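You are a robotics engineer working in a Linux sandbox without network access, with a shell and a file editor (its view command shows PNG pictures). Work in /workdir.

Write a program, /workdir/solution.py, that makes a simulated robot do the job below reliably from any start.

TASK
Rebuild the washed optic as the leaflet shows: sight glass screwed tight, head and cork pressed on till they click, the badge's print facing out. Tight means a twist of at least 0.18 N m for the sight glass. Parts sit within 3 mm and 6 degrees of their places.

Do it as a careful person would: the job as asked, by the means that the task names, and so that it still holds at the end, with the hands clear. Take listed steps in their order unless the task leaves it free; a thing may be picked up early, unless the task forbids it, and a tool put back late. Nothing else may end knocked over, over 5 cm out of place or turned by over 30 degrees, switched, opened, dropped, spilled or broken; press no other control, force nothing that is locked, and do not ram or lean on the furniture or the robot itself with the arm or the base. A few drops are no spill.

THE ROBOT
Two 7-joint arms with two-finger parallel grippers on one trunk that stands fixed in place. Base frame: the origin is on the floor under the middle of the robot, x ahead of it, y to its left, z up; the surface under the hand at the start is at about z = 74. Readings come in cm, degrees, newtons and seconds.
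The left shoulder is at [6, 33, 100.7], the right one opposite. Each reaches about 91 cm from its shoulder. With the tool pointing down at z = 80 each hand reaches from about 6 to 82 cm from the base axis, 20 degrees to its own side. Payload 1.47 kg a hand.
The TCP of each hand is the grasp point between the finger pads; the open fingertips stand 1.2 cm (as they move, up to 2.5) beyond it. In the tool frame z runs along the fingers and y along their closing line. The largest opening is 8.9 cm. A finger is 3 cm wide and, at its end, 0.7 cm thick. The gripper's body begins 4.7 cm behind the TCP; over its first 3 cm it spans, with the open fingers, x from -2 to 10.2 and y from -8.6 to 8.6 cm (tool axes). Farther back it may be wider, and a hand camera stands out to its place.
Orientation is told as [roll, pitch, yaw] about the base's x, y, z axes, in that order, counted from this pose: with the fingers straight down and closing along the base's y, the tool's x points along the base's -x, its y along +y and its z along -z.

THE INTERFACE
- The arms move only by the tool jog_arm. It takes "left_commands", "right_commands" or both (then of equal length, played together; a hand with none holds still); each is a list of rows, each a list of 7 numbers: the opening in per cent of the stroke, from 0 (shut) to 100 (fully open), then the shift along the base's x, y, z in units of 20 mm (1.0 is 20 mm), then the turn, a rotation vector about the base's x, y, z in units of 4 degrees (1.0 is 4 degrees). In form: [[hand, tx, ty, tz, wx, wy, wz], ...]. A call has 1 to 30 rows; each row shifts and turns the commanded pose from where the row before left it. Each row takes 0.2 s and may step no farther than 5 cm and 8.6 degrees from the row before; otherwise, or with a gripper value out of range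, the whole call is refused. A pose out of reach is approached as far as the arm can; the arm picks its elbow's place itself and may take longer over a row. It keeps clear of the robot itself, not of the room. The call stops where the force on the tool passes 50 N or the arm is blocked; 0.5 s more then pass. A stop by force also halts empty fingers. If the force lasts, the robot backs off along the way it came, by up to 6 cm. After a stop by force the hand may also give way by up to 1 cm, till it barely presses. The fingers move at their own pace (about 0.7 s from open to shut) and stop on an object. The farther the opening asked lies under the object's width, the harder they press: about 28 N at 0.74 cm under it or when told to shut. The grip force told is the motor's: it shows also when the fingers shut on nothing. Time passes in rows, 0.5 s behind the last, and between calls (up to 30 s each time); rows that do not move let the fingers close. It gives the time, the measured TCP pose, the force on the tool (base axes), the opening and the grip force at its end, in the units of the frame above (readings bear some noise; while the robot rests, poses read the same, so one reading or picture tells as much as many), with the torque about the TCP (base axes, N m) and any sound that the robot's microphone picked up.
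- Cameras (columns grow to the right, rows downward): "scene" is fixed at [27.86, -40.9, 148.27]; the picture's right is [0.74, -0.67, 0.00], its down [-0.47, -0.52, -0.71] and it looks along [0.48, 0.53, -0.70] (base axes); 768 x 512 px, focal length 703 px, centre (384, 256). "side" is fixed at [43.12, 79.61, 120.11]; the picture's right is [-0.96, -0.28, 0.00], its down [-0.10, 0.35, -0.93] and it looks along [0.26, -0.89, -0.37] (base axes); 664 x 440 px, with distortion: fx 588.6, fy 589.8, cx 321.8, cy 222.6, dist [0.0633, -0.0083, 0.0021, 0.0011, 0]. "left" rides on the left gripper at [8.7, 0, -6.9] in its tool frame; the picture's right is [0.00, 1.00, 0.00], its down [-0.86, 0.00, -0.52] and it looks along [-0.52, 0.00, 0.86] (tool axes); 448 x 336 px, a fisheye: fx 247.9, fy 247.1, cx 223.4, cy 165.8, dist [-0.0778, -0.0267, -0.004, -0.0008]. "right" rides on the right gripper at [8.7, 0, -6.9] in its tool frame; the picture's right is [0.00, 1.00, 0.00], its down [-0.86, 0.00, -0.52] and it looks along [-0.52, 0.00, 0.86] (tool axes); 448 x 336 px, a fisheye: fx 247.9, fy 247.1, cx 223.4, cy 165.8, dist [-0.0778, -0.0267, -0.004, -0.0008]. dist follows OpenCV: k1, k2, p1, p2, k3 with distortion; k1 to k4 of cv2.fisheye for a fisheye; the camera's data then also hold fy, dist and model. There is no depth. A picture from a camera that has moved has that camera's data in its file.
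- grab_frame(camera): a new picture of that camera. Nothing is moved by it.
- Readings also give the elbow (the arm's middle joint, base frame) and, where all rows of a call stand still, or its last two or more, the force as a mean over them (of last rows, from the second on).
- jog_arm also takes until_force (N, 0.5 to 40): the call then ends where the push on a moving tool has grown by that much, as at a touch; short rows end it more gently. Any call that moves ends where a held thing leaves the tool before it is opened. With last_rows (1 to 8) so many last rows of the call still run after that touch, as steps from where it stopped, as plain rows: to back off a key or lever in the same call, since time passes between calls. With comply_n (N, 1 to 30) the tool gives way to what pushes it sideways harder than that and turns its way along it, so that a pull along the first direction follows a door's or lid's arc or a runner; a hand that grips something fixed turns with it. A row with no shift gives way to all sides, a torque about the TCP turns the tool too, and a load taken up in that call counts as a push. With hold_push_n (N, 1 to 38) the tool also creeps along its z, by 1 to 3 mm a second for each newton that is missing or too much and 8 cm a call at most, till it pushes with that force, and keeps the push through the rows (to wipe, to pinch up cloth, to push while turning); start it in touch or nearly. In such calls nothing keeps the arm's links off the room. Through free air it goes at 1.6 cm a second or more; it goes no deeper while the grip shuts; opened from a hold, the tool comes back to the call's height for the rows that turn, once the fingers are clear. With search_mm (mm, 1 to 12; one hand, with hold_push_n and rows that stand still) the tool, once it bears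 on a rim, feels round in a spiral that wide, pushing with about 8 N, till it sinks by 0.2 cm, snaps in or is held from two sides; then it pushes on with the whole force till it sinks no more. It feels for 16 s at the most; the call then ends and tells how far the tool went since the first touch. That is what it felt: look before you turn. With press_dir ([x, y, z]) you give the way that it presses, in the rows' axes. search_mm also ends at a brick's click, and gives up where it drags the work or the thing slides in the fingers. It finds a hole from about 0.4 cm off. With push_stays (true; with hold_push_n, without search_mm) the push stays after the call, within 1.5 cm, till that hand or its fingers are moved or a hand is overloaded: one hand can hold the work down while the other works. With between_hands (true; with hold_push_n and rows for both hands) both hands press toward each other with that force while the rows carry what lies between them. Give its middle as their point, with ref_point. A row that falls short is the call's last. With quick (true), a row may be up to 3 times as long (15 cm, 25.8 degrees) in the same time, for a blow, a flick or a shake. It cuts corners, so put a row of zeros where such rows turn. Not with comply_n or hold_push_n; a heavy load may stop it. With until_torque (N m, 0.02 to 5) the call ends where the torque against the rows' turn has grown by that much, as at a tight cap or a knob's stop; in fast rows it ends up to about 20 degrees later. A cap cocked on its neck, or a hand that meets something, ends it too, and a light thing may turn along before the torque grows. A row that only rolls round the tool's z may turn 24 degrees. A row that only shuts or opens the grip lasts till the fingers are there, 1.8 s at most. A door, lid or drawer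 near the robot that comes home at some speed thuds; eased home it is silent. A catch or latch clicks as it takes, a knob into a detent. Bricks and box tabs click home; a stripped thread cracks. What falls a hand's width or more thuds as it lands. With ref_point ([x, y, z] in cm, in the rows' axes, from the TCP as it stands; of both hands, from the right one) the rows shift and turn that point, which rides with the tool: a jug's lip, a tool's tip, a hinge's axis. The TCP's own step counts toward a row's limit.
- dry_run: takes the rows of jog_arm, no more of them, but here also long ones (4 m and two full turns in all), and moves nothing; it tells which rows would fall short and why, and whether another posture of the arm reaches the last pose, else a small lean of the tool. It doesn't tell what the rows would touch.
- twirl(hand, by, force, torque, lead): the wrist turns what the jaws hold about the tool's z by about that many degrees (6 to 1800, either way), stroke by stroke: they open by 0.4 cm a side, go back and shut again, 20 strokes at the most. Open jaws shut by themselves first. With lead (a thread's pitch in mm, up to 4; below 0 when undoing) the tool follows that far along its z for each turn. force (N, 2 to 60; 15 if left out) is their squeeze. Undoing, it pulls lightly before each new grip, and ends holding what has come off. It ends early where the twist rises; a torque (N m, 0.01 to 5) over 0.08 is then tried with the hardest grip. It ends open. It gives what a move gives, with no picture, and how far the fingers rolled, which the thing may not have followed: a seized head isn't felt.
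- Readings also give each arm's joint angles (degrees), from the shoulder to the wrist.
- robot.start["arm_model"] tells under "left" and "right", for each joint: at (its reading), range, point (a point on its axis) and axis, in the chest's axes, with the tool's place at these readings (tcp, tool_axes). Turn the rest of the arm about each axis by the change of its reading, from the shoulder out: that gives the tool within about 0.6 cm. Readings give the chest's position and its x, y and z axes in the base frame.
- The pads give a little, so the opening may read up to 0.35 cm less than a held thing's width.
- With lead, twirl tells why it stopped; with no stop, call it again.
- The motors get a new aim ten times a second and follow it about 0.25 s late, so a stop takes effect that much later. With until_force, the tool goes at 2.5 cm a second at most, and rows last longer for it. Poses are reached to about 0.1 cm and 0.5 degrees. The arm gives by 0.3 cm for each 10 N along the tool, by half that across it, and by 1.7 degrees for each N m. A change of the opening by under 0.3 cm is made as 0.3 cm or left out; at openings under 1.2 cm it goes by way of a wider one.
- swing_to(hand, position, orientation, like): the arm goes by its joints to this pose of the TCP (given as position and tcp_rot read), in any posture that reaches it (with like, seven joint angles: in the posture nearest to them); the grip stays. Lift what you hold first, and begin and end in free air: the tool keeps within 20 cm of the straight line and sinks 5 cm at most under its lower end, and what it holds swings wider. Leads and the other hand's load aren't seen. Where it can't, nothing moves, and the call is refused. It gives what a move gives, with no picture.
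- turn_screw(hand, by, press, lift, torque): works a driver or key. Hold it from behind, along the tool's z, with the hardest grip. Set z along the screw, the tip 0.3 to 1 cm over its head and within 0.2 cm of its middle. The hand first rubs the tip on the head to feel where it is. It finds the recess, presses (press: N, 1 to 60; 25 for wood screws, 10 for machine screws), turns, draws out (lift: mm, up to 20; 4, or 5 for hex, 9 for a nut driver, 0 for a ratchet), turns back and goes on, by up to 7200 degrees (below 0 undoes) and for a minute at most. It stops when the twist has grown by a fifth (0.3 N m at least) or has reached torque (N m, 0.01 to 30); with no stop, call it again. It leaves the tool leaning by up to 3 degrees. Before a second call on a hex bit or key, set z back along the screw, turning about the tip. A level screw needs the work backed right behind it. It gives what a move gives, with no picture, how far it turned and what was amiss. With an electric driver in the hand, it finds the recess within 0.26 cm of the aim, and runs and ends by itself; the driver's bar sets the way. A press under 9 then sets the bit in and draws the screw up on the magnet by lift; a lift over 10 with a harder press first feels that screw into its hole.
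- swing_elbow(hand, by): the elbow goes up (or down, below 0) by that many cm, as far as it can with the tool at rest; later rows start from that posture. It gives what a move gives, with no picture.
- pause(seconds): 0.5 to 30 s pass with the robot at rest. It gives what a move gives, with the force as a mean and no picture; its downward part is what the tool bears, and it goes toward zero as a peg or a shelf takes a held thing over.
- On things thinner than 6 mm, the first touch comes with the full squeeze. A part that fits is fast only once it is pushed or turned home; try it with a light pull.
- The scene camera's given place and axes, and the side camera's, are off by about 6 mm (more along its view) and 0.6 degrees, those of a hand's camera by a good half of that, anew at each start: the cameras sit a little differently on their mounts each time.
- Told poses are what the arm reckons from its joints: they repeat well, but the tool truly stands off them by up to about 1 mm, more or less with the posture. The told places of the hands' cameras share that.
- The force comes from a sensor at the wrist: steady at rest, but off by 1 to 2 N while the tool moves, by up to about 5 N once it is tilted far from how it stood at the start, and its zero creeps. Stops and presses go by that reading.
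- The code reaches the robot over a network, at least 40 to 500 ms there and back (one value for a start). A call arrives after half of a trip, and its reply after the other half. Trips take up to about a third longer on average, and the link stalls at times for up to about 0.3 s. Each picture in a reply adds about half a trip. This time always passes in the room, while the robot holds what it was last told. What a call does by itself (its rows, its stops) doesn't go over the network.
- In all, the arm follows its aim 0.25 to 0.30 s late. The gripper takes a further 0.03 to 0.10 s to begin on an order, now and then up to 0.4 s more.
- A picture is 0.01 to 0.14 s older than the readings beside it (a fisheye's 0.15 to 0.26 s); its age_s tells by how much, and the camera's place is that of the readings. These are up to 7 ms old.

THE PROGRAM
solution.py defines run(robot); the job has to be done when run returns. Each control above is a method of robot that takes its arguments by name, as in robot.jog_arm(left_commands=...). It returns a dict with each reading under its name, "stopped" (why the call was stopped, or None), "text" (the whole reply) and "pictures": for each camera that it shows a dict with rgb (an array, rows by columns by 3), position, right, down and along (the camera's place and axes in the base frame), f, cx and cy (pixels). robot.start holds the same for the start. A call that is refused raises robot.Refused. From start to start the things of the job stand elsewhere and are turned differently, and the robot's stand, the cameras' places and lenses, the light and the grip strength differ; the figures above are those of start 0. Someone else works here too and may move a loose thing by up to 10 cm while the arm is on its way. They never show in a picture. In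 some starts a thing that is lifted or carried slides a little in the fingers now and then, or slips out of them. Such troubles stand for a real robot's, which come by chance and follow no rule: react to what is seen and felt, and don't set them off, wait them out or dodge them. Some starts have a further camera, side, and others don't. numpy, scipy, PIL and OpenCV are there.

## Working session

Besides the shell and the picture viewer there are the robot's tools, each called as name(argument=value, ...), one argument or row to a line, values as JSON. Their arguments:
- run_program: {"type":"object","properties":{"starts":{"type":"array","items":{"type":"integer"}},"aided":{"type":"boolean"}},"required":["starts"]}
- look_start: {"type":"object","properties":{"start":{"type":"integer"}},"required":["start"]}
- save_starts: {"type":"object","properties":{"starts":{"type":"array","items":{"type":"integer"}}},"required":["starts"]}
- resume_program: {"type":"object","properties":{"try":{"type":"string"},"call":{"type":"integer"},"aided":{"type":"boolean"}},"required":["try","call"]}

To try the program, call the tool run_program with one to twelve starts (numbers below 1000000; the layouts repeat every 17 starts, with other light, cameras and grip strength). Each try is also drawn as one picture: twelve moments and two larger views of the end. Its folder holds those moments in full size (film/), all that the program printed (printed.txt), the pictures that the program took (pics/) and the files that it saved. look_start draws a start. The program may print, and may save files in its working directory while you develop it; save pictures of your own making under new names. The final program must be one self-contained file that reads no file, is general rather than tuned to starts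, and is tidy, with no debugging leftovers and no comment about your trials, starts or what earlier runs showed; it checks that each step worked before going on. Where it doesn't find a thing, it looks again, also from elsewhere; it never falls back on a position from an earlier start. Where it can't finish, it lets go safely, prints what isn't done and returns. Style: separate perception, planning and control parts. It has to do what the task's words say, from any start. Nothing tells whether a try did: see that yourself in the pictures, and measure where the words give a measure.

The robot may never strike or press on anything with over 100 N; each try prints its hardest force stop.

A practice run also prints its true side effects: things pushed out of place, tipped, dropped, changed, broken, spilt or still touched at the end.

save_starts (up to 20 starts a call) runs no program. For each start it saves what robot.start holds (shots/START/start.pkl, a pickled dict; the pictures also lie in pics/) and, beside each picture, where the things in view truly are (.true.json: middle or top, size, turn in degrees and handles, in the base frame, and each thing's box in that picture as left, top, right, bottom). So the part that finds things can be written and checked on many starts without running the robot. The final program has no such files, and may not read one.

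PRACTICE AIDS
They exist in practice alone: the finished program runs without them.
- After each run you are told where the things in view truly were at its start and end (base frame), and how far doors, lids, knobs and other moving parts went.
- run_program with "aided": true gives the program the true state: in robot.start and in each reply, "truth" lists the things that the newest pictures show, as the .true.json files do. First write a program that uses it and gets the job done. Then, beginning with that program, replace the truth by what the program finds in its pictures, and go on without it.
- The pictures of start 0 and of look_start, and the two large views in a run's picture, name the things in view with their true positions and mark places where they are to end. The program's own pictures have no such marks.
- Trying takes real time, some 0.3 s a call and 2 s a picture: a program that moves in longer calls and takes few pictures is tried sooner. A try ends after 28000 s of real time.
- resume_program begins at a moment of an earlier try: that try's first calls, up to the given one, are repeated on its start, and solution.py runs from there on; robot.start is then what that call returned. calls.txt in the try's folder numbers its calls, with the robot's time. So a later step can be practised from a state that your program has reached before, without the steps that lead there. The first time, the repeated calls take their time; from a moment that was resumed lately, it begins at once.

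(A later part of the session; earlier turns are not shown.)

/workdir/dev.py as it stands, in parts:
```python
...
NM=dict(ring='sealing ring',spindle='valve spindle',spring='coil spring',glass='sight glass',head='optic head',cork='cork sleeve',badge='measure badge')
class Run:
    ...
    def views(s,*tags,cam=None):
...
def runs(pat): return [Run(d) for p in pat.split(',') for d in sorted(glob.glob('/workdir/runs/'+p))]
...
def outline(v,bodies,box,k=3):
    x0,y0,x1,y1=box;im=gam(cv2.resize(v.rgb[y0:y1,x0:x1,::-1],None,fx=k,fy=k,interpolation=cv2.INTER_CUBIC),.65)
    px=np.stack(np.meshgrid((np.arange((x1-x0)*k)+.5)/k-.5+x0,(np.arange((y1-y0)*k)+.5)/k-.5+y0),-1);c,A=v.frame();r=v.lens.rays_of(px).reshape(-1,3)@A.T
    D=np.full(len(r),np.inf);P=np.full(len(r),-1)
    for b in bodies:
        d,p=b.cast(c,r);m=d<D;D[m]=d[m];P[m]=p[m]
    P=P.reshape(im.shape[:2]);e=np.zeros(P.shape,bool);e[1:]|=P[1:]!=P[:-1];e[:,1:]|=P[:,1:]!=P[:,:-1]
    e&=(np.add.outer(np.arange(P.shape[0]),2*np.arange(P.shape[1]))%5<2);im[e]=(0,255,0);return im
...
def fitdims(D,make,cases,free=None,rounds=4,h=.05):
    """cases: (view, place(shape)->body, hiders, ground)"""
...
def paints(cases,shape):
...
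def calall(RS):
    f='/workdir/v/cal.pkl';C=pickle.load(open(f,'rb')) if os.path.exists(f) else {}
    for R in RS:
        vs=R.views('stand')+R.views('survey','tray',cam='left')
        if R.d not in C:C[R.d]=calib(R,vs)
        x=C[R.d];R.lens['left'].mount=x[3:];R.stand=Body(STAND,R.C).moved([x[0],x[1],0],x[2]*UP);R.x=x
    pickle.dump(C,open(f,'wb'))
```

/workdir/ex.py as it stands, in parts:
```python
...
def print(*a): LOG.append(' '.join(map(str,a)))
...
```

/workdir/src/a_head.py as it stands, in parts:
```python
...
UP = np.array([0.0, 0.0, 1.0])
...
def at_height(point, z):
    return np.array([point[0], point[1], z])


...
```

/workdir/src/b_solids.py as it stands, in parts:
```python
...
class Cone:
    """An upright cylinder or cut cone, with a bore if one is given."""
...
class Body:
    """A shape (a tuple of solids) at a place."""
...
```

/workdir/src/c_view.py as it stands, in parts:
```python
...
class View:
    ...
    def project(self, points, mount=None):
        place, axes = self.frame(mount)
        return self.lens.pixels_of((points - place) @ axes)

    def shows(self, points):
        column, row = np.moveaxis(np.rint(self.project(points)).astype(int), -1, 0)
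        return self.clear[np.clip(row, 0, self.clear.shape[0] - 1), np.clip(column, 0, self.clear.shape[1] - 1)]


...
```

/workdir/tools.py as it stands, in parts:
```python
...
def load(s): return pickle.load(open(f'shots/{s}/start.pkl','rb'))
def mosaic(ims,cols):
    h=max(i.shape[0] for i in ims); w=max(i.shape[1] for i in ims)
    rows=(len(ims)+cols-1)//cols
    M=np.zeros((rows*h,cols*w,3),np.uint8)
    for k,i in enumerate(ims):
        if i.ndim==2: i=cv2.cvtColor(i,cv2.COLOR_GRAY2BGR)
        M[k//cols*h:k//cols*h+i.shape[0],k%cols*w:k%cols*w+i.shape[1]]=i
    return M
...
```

```bash
cd /workdir; cat ex_full.py dev.py spy.py show.py
```

```text
import pickle
np.set_printoptions(precision=2,suppress=True)
class Rec:
    def __init__(s,robot):
        s.robot=robot;s.n=0;s.T={};s.up(robot.start)
    def up(s,d):
        t=d.get('truth') or []
        if isinstance(t,dict):t=t['things']
        s.last={x['name']:x for x in t}
        s.T.update(s.last)
    def snap(s,arm,tag,cam=None):
        cam=cam or arm.side
        d=s.robot.grab_frame(camera=cam);s.up(d)
        pickle.dump(dict(pic=d['pictures'][cam],p=arm.position,R=arm.pose.matrix,w=arm.width,truth=d.get('truth'),tag=tag,cam=cam),open(f'l0{s.n:02d}_{tag}.pkl','wb'));s.n+=1
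    def pos(s,n): return np.array(s.T[n]['centre'],float)
N=dict(ring='sealing ring',spindle='valve spindle',spring='coil spring',glass='sight glass',head='optic head',cork='cork sleeve',badge='measure badge')
import builtins,traceback
LOG=[]
def print(*a): LOG.append(' '.join(map(str,a)))
def run(robot):
    try: run2(robot)
    except Exception as e: LOG.append(traceback.format_exc());builtins.print(repr(e))
    open('log.txt','w').write('\n'.join(LOG))
class Lost(Exception):pass
def run2(robot):
    robot=Spy(robot)
    def print(*a): LOG.append(' '.join(map(str,a)));robot.note(*a)
    E=Rec(robot);L=Arm(robot,'left');R=Arm(robot,'right');R.unfold();L.unfold()
    E.snap(L,'scene','scene')
    for a,p,y in ((R,[45,-30,102],0),(R,[48,-15,100],0),(L,[45,25,102],10),(L,[48,8,100],0),(L,[48,-10,100],0)):
        if a is L and R.position[0]>40:R.move(R.reach.parking())
        a.move(Pose(np.array(p,float),y));E.snap(a,'survey')
    sp=E.pos(N['spring']);C=np.array([sp[0]-2.2,sp[1]-12,74.]);post=at_height(sp+[0,5.8,0],77)
    top=[84.]
    def P(p,z,yaw=None,tilt=np.zeros(3),a=L):
        p=at_height(p,z)
        if yaw is None:yaw=max(0,a.reach.yaw(p,15)) if a is L else min(0,a.reach.yaw(p,15))
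        return Pose(p,yaw,tilt)
    for yaw,z,b in ((None,90,1),(90,89,1),(180,89,1),(270,89,1)):
        q=P(C,z,yaw);L.travel(q,90);E.snap(L,'stand')
    L.move(P(C,90));L.grip(3.6);L.move(P(C,85.8));L.feel(-1.5*UP);print('rim',round(L.position[2]-TIP,2));L.shift(3*UP);L.grip(8.9)
    for yaw in (None,90,180):
        L.travel(L.reach.within_reach(P(sp+[2,3,0],88,yaw)),88);E.snap(L,'tray')
    def held(a,n,tag):
        E.snap(a,n+'_'+tag)
        t=E.last.get(N[n])
        if t is None:
            E.snap(a,n+'_lost','scene');t=E.last.get(N[n])
        if t is None: print(f'LOST  {n} {tag}: not seen w {a.width}');raise Lost()
        o=a.pose.to_tool(t['centre']);print(f'  {n} {tag} t={robot.t:.0f} in tool',o,'tilt',t['tilt'],'yaw',round(t['yaw']-a.pose.yaw),'w',a.width)
        if tag=='grasp':E.o=o
        elif np.linalg.norm(o-E.o)>2:
            print('LOST',n,tag,robot.t,t['centre'],t['tilt']);a.grip(8.9);a.shift(2*UP);E.snap(a,n+'_lost');raise Lost()
        elif np.linalg.norm(o-E.o)>.25:print('SLID',n,tag,robot.t,o-E.o,t['tilt'])
        return o
    def done(n):
        L.move(L.reach.within_reach(L.pose.at(at_height(L.position,top[0]+4.5))));L.grip(8.9);E.snap(L,n+'_done');t=E.T[N[n]];print('DONE',n,np.array(t['centre'])-C,t['tilt'])
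    def pick(a,n,z,op,sh,lean=0):
        for k in range(3):
            p=E.pos(N[n]);yaw=None
            if n in('glass','head','cork'):
                obs=[C+UP*(top[0]-74),C+[4,0,7],C+[-4.6,0,7]]+[E.pos(N[m])+2*UP for m in('glass','head','cork','badge') if m!=n]+[C+[dx,-28.5,7] for dx in(-3.5,5.3,14.1)]
                best=None
                for roll in range(15,200,10):
                    yw=a.reach.yaw(p,roll);q=a.reach.within_reach(Pose(at_height(p,z),yw),1.0)
                    cl=[]
                    for o in obs:
                        for dz in np.arange(0,o[2]-74,2.):
                            t=q.to_tool(o-dz*UP)
                            cl.append(min(np.linalg.norm(np.maximum(np.abs(t-c)-h,0)) for c,h in(([4.1,0,-12],[6.1,8.6,7.3]),([0,0,-1],[1.5,op/2+2,3.5]))))
                    sc=min(min(cl),5)-roll*.004
                    if best is None or sc>best[0]:best=(sc,q)
                q=best[1];print(n,a.side,'yaw',round(q.yaw),'lean',round(np.linalg.norm(q.tilt)),'clear',round(best[0],1))
            else:q=P(p,z,0 if n=='badge' else None)
            a.opening=8.9
            a.travel(a.reach.within_reach(q.raised(7)),top[0]+4.5);E.snap(a,n+'_pre')
            if np.linalg.norm(E.pos(N[n])-p)<.3:break
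            print('MOVED',n,p,E.pos(N[n]))
        ax=q.matrix[:,2];q=q.at(q.position+[-ax[0]*2,-ax[1]*2,0])
        a.grip(op);a.move(q.raised(3.5),1.5);E.snap(a,n+'_low')
        if np.linalg.norm(E.pos(N[n])-p)>.3:print('MOVED low',n,p,E.pos(N[n]),robot.t);a.shift(4*UP,2);raise Lost()
        a.move(q,1.5);E.snap(a,n+'_around')
        if np.linalg.norm(E.pos(N[n])-p)>.3:print('MOVED late',n,p,E.pos(N[n]),robot.t);a.shift(7*UP,2);raise Lost()
        a.grip(sh);held(a,n,'grasp');a.shift(5*UP,1);held(a,n,'lift');return q
    def fetch(n,z,op,sh):
        p=E.pos(N[n])
        if L.reach.spare(P(p,z+5))<1:
            a=max((L,R),key=lambda a:a.reach.spare(P(p,z)))
            if a is R:L.travel(L.reach.parking(),top[0]+6)
            q=pick(a,n,z,op,sh)
            cand=[np.array([x,y,74.]) for x in(42,45,48) for y in range(-15,20,5)]
            s=max(cand,key=lambda c:min([level_distance(c,E.pos(N[m])) for m in N if m!=n]+[level_distance(c,C)-3]))
            g=q.at(at_height(s,q.position[2]+1));g=replace(g,yaw=a.reach.unwound(s,g.yaw))
            if abs(g.yaw-q.yaw)>90 or abs(g.yaw-a.reach.outward(s))<15:
                d=a.reach.yaw(s,20)-q.yaw;g=Pose(g.position,q.yaw+d,turned(d*UP)@q.tilt)
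            a.travel(g,top[0]+7);held(a,n,'relay');a.feel(-2*UP);a.grip(op);a.shift(6*UP,2);E.snap(a,n+'_put');print('put',E.pos(N[n]),E.T[N[n]]['tilt'])
            if a is R:R.travel(R.reach.parking(),top[0]+6)
        pick(L,n,z,op,sh)
    def carry(n,T,z):
        L.travel(P(T,z),max(z,top[0]+5));o=held(L,n,'over')
        e=T-E.pos(N[n]);e[2]=0;L.shift(e-.2*UP)
    def ring():
        p=E.pos(N['ring']);t=E.T[N['ring']]['tilt'];o=p-post;a=bearing(o)
        yaw=P(p,80).yaw if t<3 else L.reach.yaw(p,15+(a-L.reach.yaw(p,15))%180)
        q=L.reach.within_reach(Pose(p,yaw,leaning(a+180,t)),.7);n=-q.matrix[:,2];q=q.at(p+n*(TIP-.16))
        L.travel(L.reach.within_reach(q.raised(6)),88);E.snap(L,'ring_pre');L.grip(4.6);L.move(q.at(q.position+2*n));L.move(q,1,.12)
        L.grip(2.7);L.opening=2.1;L.shift(.25*n);held(L,'ring','grasp');L.shift(4*n);held(L,'ring','lift')
        carry('ring',C,87);L.feel(-3*UP);print('ring touch',L.position[2]);L.grip(4.2);done('ring')
    def spindle():
        pick(L,'spindle',82.6,2.5,0);top[0]=86;carry('spindle',C,91);L.feel(-4.8*UP);print('spindle touch',L.position[2],L.stopped and 1);L.grip(2);done('spindle')
    def spring():
        pick(L,'spring',80.2,2.5,.6);carry('spring',C,91.2);L.feel(-4.9*UP);print('spring touch',L.position[2],L.stopped and 1);L.grip(2.2);done('spring')
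    def glass():
        fetch('glass',78.6,5.5,2.8);carry('glass',C,92);L.feel(-3*UP,.5,4);L.feel(-3*UP);print('glass touch',L.position[2]);E.snap(L,'glass_set')
        for k in range(3):
            d=L.read(robot.twirl(hand='left',by=1400,force=20,torque=.28,lead=1.5));print('twirl',d['fingers rolled'],d['stopped'],L.position[2])
            if d['stopped']:break
        L.opening=L.width;top[0]=86.2;done('glass')
    def press(n):
        f0=L.force.copy();side=np.zeros(3)
        for k in range(20):
            s=at_height(.02*(L.force-f0),0);side+=s;L.shift(s-.4*UP,.1);print('   push',L.position[2],L.force,'click' if L.clicked else '')
            if L.clicked or L.force[2]>38:break
        E.snap(L,n+'_pressed')
        for k in range(4):
            if L.force[2]-f0[2]<2:break
            L.shift(at_height(-side*(.8 if k==0 else 0)+.02*(L.force-f0)*(k>0),(L.force[2]-f0[2])*.05))
        print('   eased',L.position[2],L.force)
    def head():
        fetch('head',78.7,3,0);carry('head',C,92.5);L.feel(-3*UP);print('head touch',L.position[2]);press('head');L.grip(3);top[0]=89.9;done('head')
    def cork():
        fetch('cork',77.4,3.6,1);carry('cork',C,94.5);L.feel(-3.6*UP);print('cork touch',L.position[2]);press('cork');L.grip(3.6);done('cork')
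    def badge():
        top[0]=90;pick(L,'badge',79,5,2.8);S=C+[-4.62,0,0];L.travel(P(S,92,0),96);top[0]=82;carry('badge',S,86.6)
        g=np.stack(np.meshgrid(*[np.arange(-.4,.41,.02)]*2),-1).reshape(-1,2);pr=np.exp(-.5*((g-[.03,.02])**2).sum(1)/.07**2)
        for k in range(30):
            o=g[ndimage.uniform_filter(pr.reshape(41,41),4).argmax()]
            L.shift(at_height(S[:2]+o,86.05)-L.position);L.feel(-1.8*UP,.12,2);f=L.pose.to_base([0,0,4.6])-S;print('tap',o,f)
            if L.position[2]<85.2:break
            pr=pr*np.where((np.abs(g-f[:2])<.045).all(1),.1,1);L.shift(.5*UP)
        L.shift(-.4*UP,.1);print('   push',L.position[2],L.force,L.clicked);L.shift(.3*UP);E.snap(L,'badge_in');L.grip(4.8);top[0]=90;done('badge')
    for f in (ring,spindle,spring,glass,head,cork,badge):
        for k in range(3):
            try: f();break
            except Lost:
                if R.position[0]>35:R.travel(R.reach.parking(),top[0]+6)
                if E.T[N[f.__name__]]['tilt']>30:raise Trouble('fallen '+f.__name__)
    L.move(L.reach.parking())
import pickle,glob,os,time,sys
src=''.join(open(f).read() for f in sorted(glob.glob('/workdir/src/[a-e]_*.py'),key=lambda f:f.replace('b_solids','b_a')))
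exec(compile(src,'core','exec'))
from tools import mosaic,lab,gam
np.set_printoptions(precision=2,suppress=True,linewidth=170)
NM=dict(ring='sealing ring',spindle='valve spindle',spring='coil spring',glass='sight glass',head='optic head',cork='cork sleeve',badge='measure badge')
class Run:
    def __init__(s,d):
        s.d=d;s.files=sorted(glob.glob(d+'/l[0-9]*.pkl'));s.lens={};s.start=int(d.split('start')[1]);s.cache={}
        s.T={}
        import json
        for f in glob.glob(f'/workdir/shots/{s.start%17}/pics/*.true.json'):
            for t in json.load(open(f))['things']:s.T[t['name']]=t
        sp=s.T['coil spring']['centre'];s.C=np.array([sp[0]-2.2,sp[1]-12,74.]);s.post=np.array([sp[0],sp[1]+5.8,74.])
    def views(s,*tags,cam=None):
        out=[]
        for f in s.files:
            if not any(f.endswith('_'+t+'.pkl') for t in tags):continue
            if f not in s.cache:
                r=pickle.load(open(f,'rb'))
                if r['cam'] not in('left','right'):continue
                if r['cam'] not in s.lens:s.lens[r['cam']]=Lens(r['pic'])
                M=r['R']@np.diag([-1.,1,-1]);tilt=tilt_of(M[:,2])
                v=View(r['pic'],s.lens[r['cam']],Pose(r['p'],bearing((turned(-tilt)@M)[:,0]),tilt),r['w']);v.rgb=r['pic']['rgb'];v.cam=r['cam'];v.w=r['w'];v.tag=r['tag']
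                t=r.get('truth') or [];t=t['things'] if isinstance(t,dict) else t;v.truth={x['name']:x for x in t};s.cache[f]=v
            if cam in(None,s.cache[f].cam):out.append(s.cache[f])
        return out
def runs(pat): return [Run(d) for p in pat.split(',') for d in sorted(glob.glob('/workdir/runs/'+p))]
def pair(v,body,k=3,hiders=(),ground='bar'):
    s=Sketch(v,body,hiders,ground);im=v.image[s.window];T=smooth(np.einsum('khw,kc->hwc',s.cover,s.colours),BLUR)
    f=lambda a:gam(cv2.resize(np.clip(a*[190,145,95],0,255).astype(np.uint8)[:,:,::-1],None,fx=k,fy=k,interpolation=cv2.INTER_CUBIC),.7)
    return np.hstack([f(im),f(T*(.5+.5*s.valid[...,None]))])
def outline(v,bodies,box,k=3):
    x0,y0,x1,y1=box;im=gam(cv2.resize(v.rgb[y0:y1,x0:x1,::-1],None,fx=k,fy=k,interpolation=cv2.INTER_CUBIC),.65)
    px=np.stack(np.meshgrid((np.arange((x1-x0)*k)+.5)/k-.5+x0,(np.arange((y1-y0)*k)+.5)/k-.5+y0),-1);c,A=v.frame();r=v.lens.rays_of(px).reshape(-1,3)@A.T
    D=np.full(len(r),np.inf);P=np.full(len(r),-1)
    for b in bodies:
        d,p=b.cast(c,r);m=d<D;D[m]=d[m];P[m]=p[m]
    P=P.reshape(im.shape[:2]);e=np.zeros(P.shape,bool);e[1:]|=P[1:]!=P[:-1];e[:,1:]|=P[:,1:]!=P[:,:-1]
    e&=(np.add.outer(np.arange(P.shape[0]),2*np.arange(P.shape[1]))%5<2);im[e]=(0,255,0);return im
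def calib(R,vs=None,blurs=(3,1.5,0)):
    vs=vs or R.views('stand');b0=Body(STAND,R.C)
    x=refine(vs,lambda x:(b0.moved([x[0],x[1],0],x[2]*UP),x[3:]),[2,2,5,.35,.35,.35,.4,.4,.4],blurs=blurs);vs[0].lens.mount=x[3:];R.stand=b0.moved([x[0],x[1],0],x[2]*UP);return x
def resid(v,body,hiders=(),ground='bar'):
    s=Sketch(v,body,hiders,ground);m=s.near&s.valid;out=np.zeros(v.image.shape,np.float32);M=np.zeros(v.open.shape,bool)
    if not m.any():return out,M
    s.near=np.ones_like(m);p,g,r=s.misfit(0);out[s.window][s.valid]=r;M[s.window]=m;return out,M
def fitdims(D,make,cases,free=None,rounds=4,h=.05):
    """cases: (view, place(shape)->body, hiders, ground)"""
    free=free or list(D)
    for it in range(rounds):
        A=np.eye(len(free))*3;b=np.zeros(len(free));cost=0
        for v,place,hid,gr in cases:
            r,M=resid(v,place(make(D)),hid,gr)
            if not M.any():continue
            r=r[M];w=np.repeat(1/(1+(r**2).mean(1)/.12**2),3);r=r.ravel();cost+=np.log1p(r**2/.12**2).sum()
            J=np.stack([(resid(v,place(make(dict(D,**{k:D[k]+h}))),hid,gr)[0][M]-resid(v,place(make(dict(D,**{k:D[k]-h}))),hid,gr)[0][M]).ravel()/(2*h) for k in free],1)
            A+=J.T@(J*w[:,None]);b-=J.T@(r*w)
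        st=np.clip(np.linalg.solve(A,b)*1.3,-.15,.15);D=dict(D,**{k:D[k]+s for k,s in zip(free,st)})
    print(round(cost),{k:round(float(v),2) for k,v in D.items()},'last step',np.abs(st).max().round(3));return D
def paints(cases,shape):
    acc={}
    for v,place,hid,gr in cases:
        b=place(shape);s=Sketch(v,b,hid,gr);m=s.near&s.valid
        if m.sum()<30:continue
        c,A=v.frame();d,p=b.cast(c,v.lens.samples[s.window].reshape(-1,3)@A.T);used=np.unique(np.where(np.isfinite(d),p,-1))
        C=np.stack([smooth(l,BLUR)[m] for l in s.cover],1);x=np.linalg.solve(C.T@C+np.eye(len(used)),C.T@v.image[s.window][m]+s.colours)
        g=x[0].mean() if gr=='bar' else 1
        for u,c in zip(used,x):acc.setdefault(list(PAINTS)[u] if u>=0 else 'GROUND',[]).append(c/g)
    print('   ',{k:np.median(a,0).round(2).tolist() for k,a in acc.items()})
def calall(RS):
    f='/workdir/v/cal.pkl';C=pickle.load(open(f,'rb')) if os.path.exists(f) else {}
    for R in RS:
        vs=R.views('stand')+R.views('survey','tray',cam='left')
        if R.d not in C:C[R.d]=calib(R,vs)
        x=C[R.d];R.lens['left'].mount=x[3:];R.stand=Body(STAND,R.C).moved([x[0],x[1],0],x[2]*UP);R.x=x
    pickle.dump(C,open(f,'wb'))
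import pickle as _pk, builtins as _bi, traceback as _tb
class Spy:
    """dev only: logs every call"""
    def __init__(s,r):
        s._r=r;s.start=r.start;s.Refused=r.Refused;s.f=open('calls.log','w');s.k=0;s.t=0
    def note(s,*a): s.f.write('# '+' '.join(map(str,a))+'\n');s.f.flush()
    def __getattr__(s,name):
        def call(**k):
            s.k+=1
            d=getattr(s._r,name)(**k);side=k.get('hand') or ('right' if 'right_commands' in k else 'left')
            a={x:y for x,y in k.items() if not x.endswith('commands')}
            rows=k.get(side+'_commands')
            if rows: a=f"{len(rows)}r g{rows[-1][0]*.089:.2f} d{np.round(np.sum(rows,0)[1:4]*2,2).tolist()} t{np.round(np.sum(rows,0)[4:]*4,1).tolist()} {a or ''}"
            ex=[l[:110] for l in d['text'].split('\n') if not l.startswith(('left','right','chest','time','truth'))]
            ex=[l[:22] if 'changed by as much' in l else l for l in ex]
            o=''
            if side+'_position' in d: s.t=d['time_s'];o=f"{d[side+'_position']} {d[side+'_tcp_rot']} F{d[side+'_force']} w{d[side+'_width']} g{d[side+'_grasp_force']}"
            s.f.write(f"{s.k} {s.t:.0f}s {side[0]} {name[:4]} {a} -> {o} {ex if ex and name!='grab_frame' else ''}\n".replace(', ',','));s.f.flush()
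            return d
        return call
import sys,os
from tools import *
# show.py 'glob1,glob2' x0,y0,x1,y1,scale,cols
x0,y0,x1,y1,k,cols=[float(a) for a in sys.argv[2].split(',')]
fs=sum([sorted(glob.glob('runs/'+g+'.pkl')) for g in sys.argv[1].split(',')],[])
ims=[lab(gam(cv2.resize(pickle.load(open(f,'rb'))['pic']['rgb'][int(y0):int(y1),int(x0):int(x1),::-1],None,fx=k,fy=k,interpolation=cv2.INTER_CUBIC),.75),f.split('/')[1][9:]+' '+os.path.basename(f)[2:-4]) for f in fs]
cv2.imwrite('v/a.png',mosaic(ims,int(cols)))
```

View /workdir/start0/pics/000_scene.png

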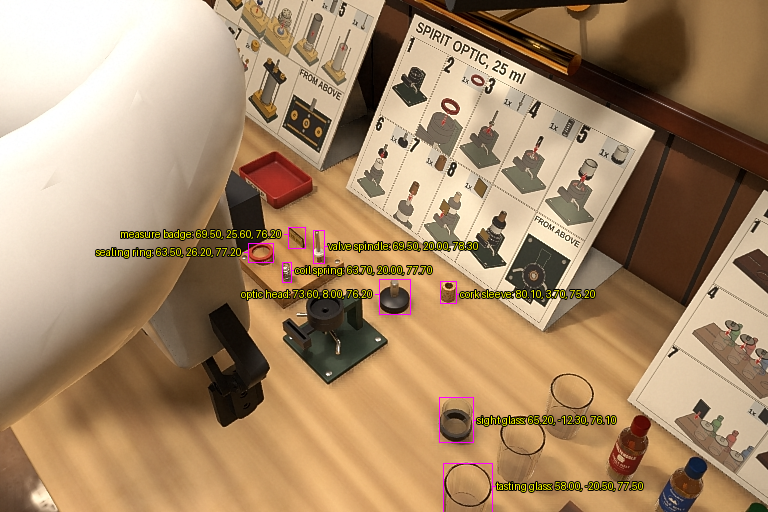

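```bash
cd /workdir; cat tools.py; ls runs/016_start2 | head -100 | tr '\n' ' '; python show.py '016_start2/l*survey,016_start9/l*survey' 0,0,448,336,0.9,5; python - <<'E'
import json,glob
for f in sorted(glob.glob('shots/0/pics/*scene*.true.json')):
    for t in json.load(open(f))['things']: print(t['name'],t.get('centre'),t.get('size'))
E
```

```text
import pickle,cv2,numpy as np,json
def load(s): return pickle.load(open(f'shots/{s}/start.pkl','rb'))
def mosaic(ims,cols):
    h=max(i.shape[0] for i in ims); w=max(i.shape[1] for i in ims)
    rows=(len(ims)+cols-1)//cols
    M=np.zeros((rows*h,cols*w,3),np.uint8)
    for k,i in enumerate(ims):
        if i.ndim==2: i=cv2.cvtColor(i,cv2.COLOR_GRAY2BGR)
        M[k//cols*h:k//cols*h+i.shape[0],k%cols*w:k%cols*w+i.shape[1]]=i
    return M
def lab(i,t):
    i=np.ascontiguousarray(i); cv2.putText(i,str(t),(4,18),0,0.6,(0,255,0),2); return i
import glob
from scipy.spatial.transform import Rotation as Rot
R0=np.diag([-1.,1,-1])
def rpy(r): return Rot.from_euler('xyz',r,degrees=True).as_matrix()@R0
def recs(pat): return [pickle.load(open(f,'rb')) for f in sorted(glob.glob(pat))]
def camR(p): return np.array([p['right'],p['down'],p['along']]).T
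def proj(p,X,d=np.zeros(6)):
    R=camR(p); c=np.array(p['position'])+R@d[:3]; R=R@Rot.from_rotvec(d[3:6]).as_matrix()
    q=(np.asarray(X,float)-c)@R
    if p.get('model')=='fisheye':
        r=np.hypot(q[...,0],q[...,1])+1e-12; th=np.arctan2(r,q[...,2]);k=p['dist'];t2=th*th
        td=th*(1+t2*(k[0]+t2*(k[1]+t2*(k[2]+t2*k[3]))))
        return np.stack([p['cx']+p['f']*td*q[...,0]/r,p['cy']+p['fy']*td*q[...,1]/r],-1)
    x=q[...,0]/q[...,2];y=q[...,1]/q[...,2]
    if 'dist' in p and p['dist'] is not None and len(p['dist'])==5:
        k1,k2,p1,p2,k3=p['dist'];r2=x*x+y*y;s=1+r2*(k1+r2*(k2+r2*k3))
        x,y=x*s+2*p1*x*y+p2*(r2+2*x*x),y*s+p1*(r2+2*y*y)+2*p2*x*y
    return np.stack([p['cx']+p['f']*x,p['cy']+p.get('fy',p['f'])*y],-1)
def ortho(p,o,ex,ey,nx,ny,res,d=np.zeros(6)):
    u,v=np.meshgrid(np.arange(nx)*res,np.arange(ny)*res)
    X=np.array(o)+u[...,None]*np.array(ex)+v[...,None]*np.array(ey)
    m=proj(p,X,d).astype(np.float32)
    return cv2.remap(np.ascontiguousarray(p['rgb'][:,:,::-1]),m[...,0],m[...,1],cv2.INTER_CUBIC)
def gam(im,g=0.6): return (255*(im/255.)**g).astype(np.uint8)
calls.log calls.txt film film.png l000_scene.pkl l001_survey.pkl l002_survey.pkl l003_survey.pkl l004_survey.pkl l005_survey.pkl l006_stand.pkl l007_stand.pkl l008_stand.pkl l009_stand.pkl l010_tray.pkl l011_tray.pkl l012_tray.pkl l013_ring_pre.pkl l014_ring_grasp.pkl l015_ring_lift.pkl l016_ring_over.pkl l017_ring_done.pkl l018_spindle_pre.pkl l019_spindle_low.pkl l020_spindle_around.pkl l021_spindle_grasp.pkl l022_spindle_lift.pkl l023_spindle_over.pkl l024_spindle_done.pkl l025_spring_pre.pkl l026_spring_low.pkl l027_spring_around.pkl l028_spring_grasp.pkl l029_spring_lift.pkl l030_spring_over.pkl l031_spring_done.pkl l032_glass_pre.pkl l033_glass_low.pkl l034_glass_around.pkl l035_glass_grasp.pkl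 l036_glass_lift.pkl l037_glass_over.pkl l038_glass_set.pkl l039_glass_done.pkl l040_head_pre.pkl l041_head_low.pkl l042_head_around.pkl l043_head_grasp.pkl l044_head_lift.pkl l045_head_over.pkl l046_head_pressed.pkl l047_head_done.pkl l048_cork_pre.pkl l049_cork_low.pkl l050_cork_around.pkl l051_cork_grasp.pkl l052_cork_lift.pkl l053_cork_over.pkl l054_cork_pressed.pkl l055_cork_done.pkl l056_badge_pre.pkl l057_badge_low.pkl l058_badge_around.pkl l059_badge_grasp.pkl l060_badge_lift.pkl l061_badge_over.pkl l062_badge_in.pkl l063_badge_done.pkl log.txt pics printed.txt solution.py sealing ring [63.5, 26.2, 77.2] [3.6, 3.6, 0.5]
valve spindle [69.5, 20.0, 78.3] [1.6, 1.6, 7.6]
coil spring [63.7, 20.0, 77.7] [1.2, 1.2, 3.0]
measure badge [69.5, 25.6, 76.2] [3.6, 0.3, 3.4]
sight glass [65.2, -12.3, 76.1] [4.1, 4.1, 4.2]
optic head [73.6, 8.0, 76.2] [4.4, 4.4, 4.4]
cork sleeve [80.1, 3.7, 75.2] [2.2, 2.1, 2.4]
thumb nut [62.0, 55.0, 91.2] [2.6, 2.6, 1.4]
tasting glass [58.0, -20.5, 77.5] [5.0, 5.0, 7.0]
top cover [62.0, 60.0, 90.5] [12.6, 5.8, 3.2]
```

View /workdir/v/a.png

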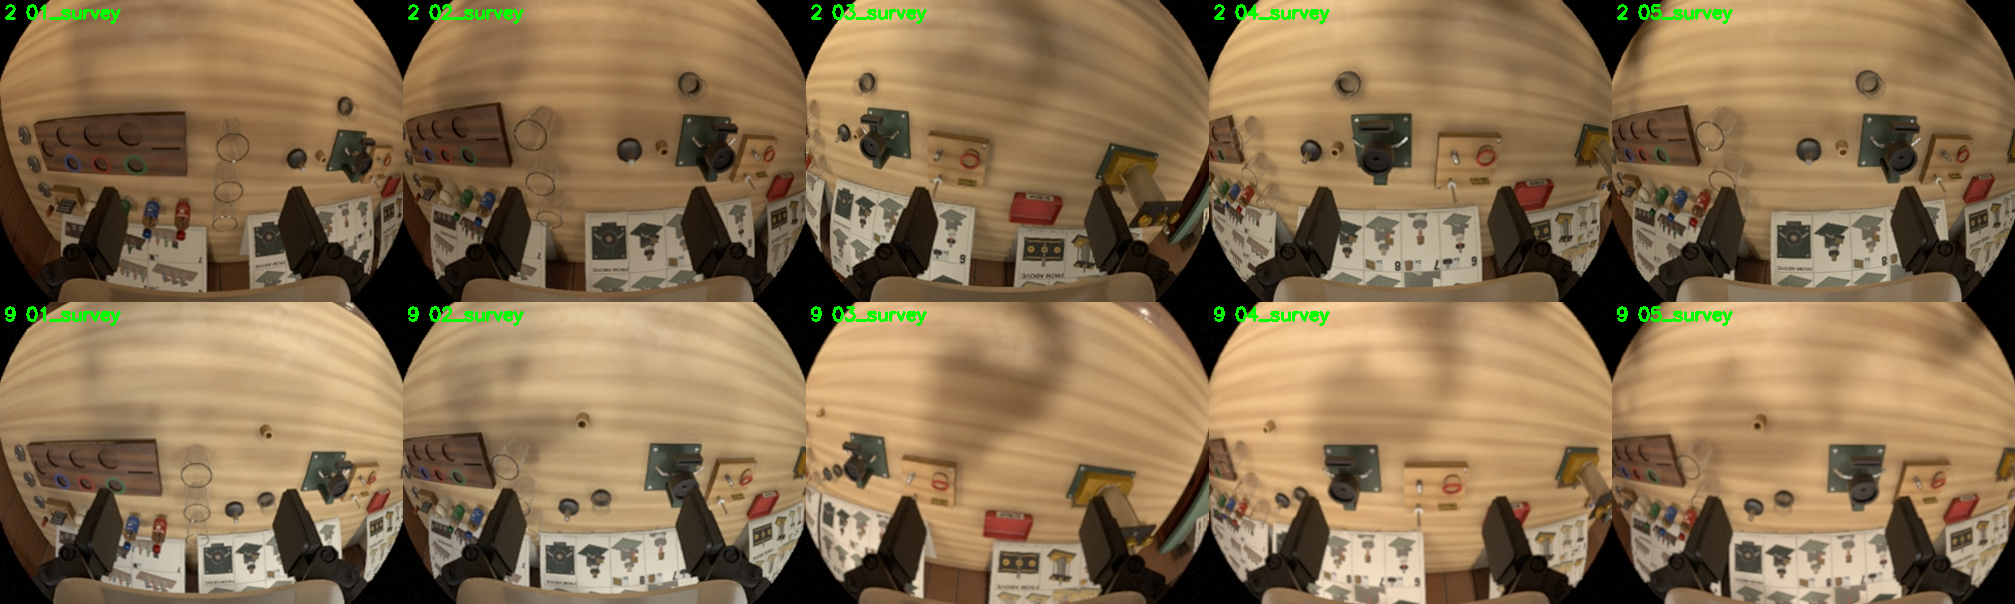

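```bash
cd /workdir; cat > t2.py <<'E'
from dev import *
RS=runs('013_start0,014_start17,014_start1,014_start6,016_start*');calall(RS)
SH=dict(glass=(GLASS,2.1),head=(HEAD,2.2),cork=(CORK,1.2))
ims=[]
for n,(sh,h) in SH.items():
  for R in (RS[0],RS[2],RS[4],RS[7]):
    for tag in ('pre','low'):
        vs=R.views(n+'_'+tag,cam='left')
        if not vs: ims.append(np.zeros((10,10,3),np.uint8));continue
        v=vs[-1];c=np.array(v.truth[NM[n]]['centre']);b=Body(sh,at_height(c,74))
        u=v.project(c).astype(int);x0,y0=np.clip(u-[36,40],0,300)
        ims.append(outline(v,[b],(x0,y0,x0+72,y0+80),3))
cv2.imwrite('v/a.png',mosaic(ims,8))
E
time python t2.py
```

```text
real	0m4.591s
user	0m3.969s
sys	0m0.772s
```

View /workdir/v/a.png

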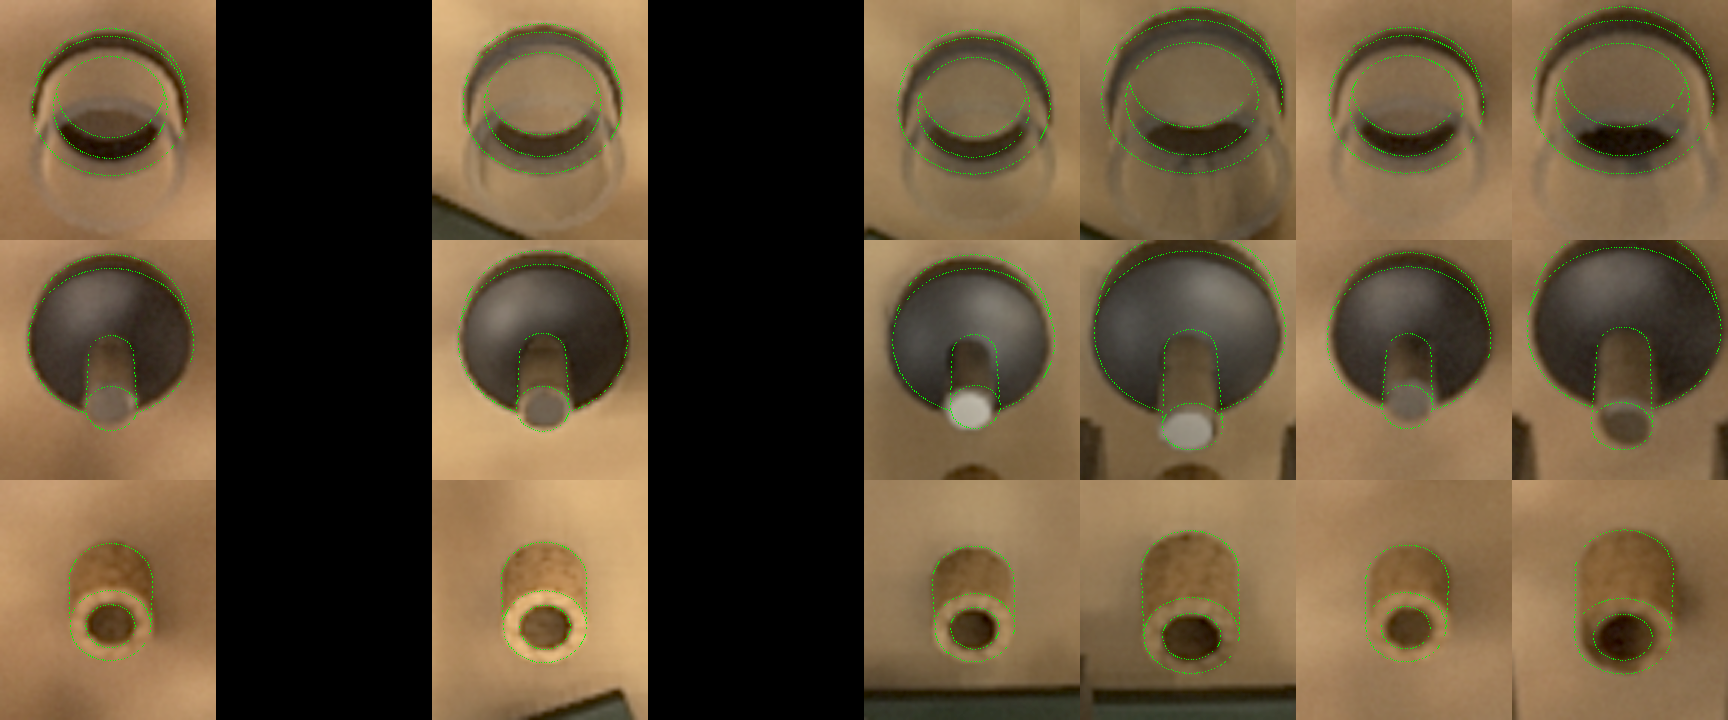

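```bash
cd /workdir; cat > t2.py <<'E'
from dev import *
import dev
RS=runs('013_start0,014_start17,014_start1,014_start6,016_start*');calall(RS)
for k,c in dict(veiled=(.7,.75,.85),collar=(.3,.3,.3),pane=(.8,.9,1.1),dome=(.33,.4,.56),stem=(.5,.5,.5),cap=(.8,1,1.4)).items():
    PAINT_NUMBER[k]=len(PAINTS);PAINTS[k]=c
dev.COLOURS=np.array(list(PAINTS.values()),np.float32)
def cases(n,tags=('pre','low')):
    out=[]
    for R in RS:
        for tag in tags:
            for v in R.views(n+'_'+tag,cam='left')[-1:]:
                c=at_height(v.truth[NM[n]]['centre'],74);out.append((v,(lambda c:lambda sh:Body(sh,c))(c),(R.stand,),'bar'))
    return out
g=lambda D:(rod(D['r0'],0,D['h0'],'collar',bore=D['b'],inside='collar'),rod(D['r1'],D['h0'],D['h1'],'collar','veiled',bore=D['b'],inside='collar'),rod(D['r2'],4.19,4.2,'pane',bore=D['b2'],inside='pane'))
D=fitdims(dict(r0=1.8,h0=.6,b=1.5,r1=2.05,h1=1.2,r2=1.8,b2=1.55),g,cases('glass'));paints(cases('glass'),g(D));G=g(D)
h=lambda D:(rod(D['r0'],0,D['h0'],'grey side','dome'),Cone((D['r0'],.6),(D['h0'],D['h1']),'dome','dome'),rod(D['r2'],D['h1'],D['h2'],'stem','cap'))
D=fitdims(dict(r0=2.2,h0=1.1,h1=1.7,r2=.58,h2=4.4),h,cases('head'));paints(cases('head'),h(D));H=h(D)
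c=lambda D:(Cone((D['r0'],D['r1']),(0,D['h']),'cork side','cork',bore=D['b'],inside='bore'),)
D=fitdims(dict(r0=1.1,r1=.95,h=2.4,b=.58),c,cases('cork'));paints(cases('cork'),c(D));K=c(D)
for n,sh in (('glass',G),('head',H),('cork',K)):
    out=[];far=[]
    for R in RS:
        for v in R.views('survey',cam='left'):
            if NM[n] in v.truth:
                c=at_height(v.truth[NM[n]]['centre'],74)
                if v.shows(c):far.append((v,(lambda c:lambda sh:Body(sh,c))(c),(R.stand,),'bar'))
    paints(far,sh)
t=lambda D:(Box((D['x0'],D['x1']),(D['y0'],D['y1']),(0,D['h']),'board side','board'),rod(D['r'],D['h'],D['hp'],'board side','board'),rod(.3,D['h'],D['h']+.15,'cap',at=(D['a'],D['b'])),rod(.3,D['h'],D['h']+.15,'cap',at=(D['c'],D['d'])))
cs=[]
for R in RS:
    for v in R.views('tray','spindle_pre','badge_pre',cam='left'):
        hid=[R.stand]+[Body(sh,np.array(v.truth[NM[n]]['centre'])-hh*UP) for n,sh,hh in(('ring',RING,.25),('spindle',SPINDLE,3.8),('spring',SPRING,1.5),('badge',BADGE,1.7)) if NM[n] in v.truth]
        cs.append((v,(lambda c:lambda sh:Body(sh,c))(R.post),hid,'bar'))
D=fitdims(dict(x0=-2.7,x1=8.3,y0=-8.3,y1=2.9,h=2.2,r=1.55,hp=3,a=-2.1,b=2.1,c=7.7,d=-7.7),t,cs[::3],rounds=5);paints(cs,t(D))
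for n,sh,hh in(('ring',RING,.25),('spindle',SPINDLE,3.8),('spring',SPRING,1.5),('badge',BADGE,1.7)):
    cs=[]
    for R in RS:
        for v in R.views('tray',n+'_pre',cam='left'):
            if NM[n] in v.truth and v.truth[NM[n]]['tilt']<3:
                cs.append((v,(lambda c:lambda sh:Body(sh,c))(np.array(v.truth[NM[n]]['centre'])-hh*UP),[Body(t(D),R.post)],'board'))
    paints(cs,sh)
E
time python t2.py
```

```text
57573 {'r0': 1.76, 'h0': 0.55, 'b': 1.59, 'r1': 1.98, 'h1': 1.27, 'r2': 1.81, 'b2': 1.51} last step 0.016
    {'GROUND': [1.02, 0.99, 0.98], 'veiled': [0.65, 0.65, 0.75], 'collar': [0.29, 0.25, 0.2], 'pane': [0.9, 0.94, 1.07]}
38481 {'r0': 2.16, 'h0': 1.23, 'h1': 1.86, 'r2': 0.57, 'h2': 4.33} last step 0.021
    {'GROUND': [1.04, 1.0, 0.97], 'grey side': [0.24, 0.2, 0.12], 'dome': [0.33, 0.36, 0.46], 'stem': [0.4, 0.37, 0.33], 'cap': [0.71, 0.77, 0.91]}
16644 {'r0': 1.1, 'r1': 0.94, 'h': 2.39, 'b': 0.61} last step 0.002
    {'GROUND': [1.05, 1.0, 0.95], 'cork': [1.19, 1.09, 0.95], 'cork side': [0.8, 0.66, 0.44], 'bore': [0.36, 0.27, 0.14]}
    {'GROUND': [1.0, 1.0, 1.0], 'veiled': [0.33, 0.34, 0.4], 'collar': [0.17, 0.14, 0.1], 'pane': [0.78, 0.8, 0.84]}
    {'GROUND': [1.0, 1.0, 1.0], 'grey side': [0.16, 0.14, 0.11], 'dome': [0.31, 0.36, 0.48], 'stem': [0.53, 0.52, 0.48], 'cap': [0.87, 1.05, 1.44]}
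    {'GROUND': [1.0, 1.0, 1.0], 'cork': [1.26, 1.27, 1.26], 'cork side': [0.65, 0.55, 0.4], 'bore': [0.37, 0.27, 0.09]}
61672 {'x0': -2.83, 'x1': 8.37, 'y0': -8.35, 'y1': 2.85, 'h': 2.14, 'r': 1.53, 'hp': 2.88, 'a': -2.27, 'b': 2.06, 'c': 7.6, 'd': -7.69} last step 0.009
    {'GROUND': [1.0, 0.99, 1.01], 'board': [1.07, 1.0, 0.91], 'board side': [0.54, 0.42, 0.24], 'cap': [1.23, 1.58, 2.38]}
    {'GROUND': [0.74, 0.67, 0.62], 'red': [0.83, 0.37, 0.4], 'red side': [0.39, 0.13, 0.06]}
    {'GROUND': [0.82, 0.77, 0.72], 'steel': [0.93, 1.09, 1.48], 'steel side': [0.62, 0.62, 0.63], 'white': [1.03, 1.25, 1.68], 'white side': [0.72, 0.74, 0.84]}
    {'GROUND': [0.82, 0.76, 0.7], 'coil': [0.65, 0.73, 0.93]}
    {'GROUND': [0.63, 0.58, 0.53], 'grey': [0.22, 0.21, 0.2], 'grey side': [0.23, 0.19, 0.13], 'print': [0.51, 0.48, 0.28]}
real	1m26.260s
user	1m33.566s
sys	0m1.632s
```

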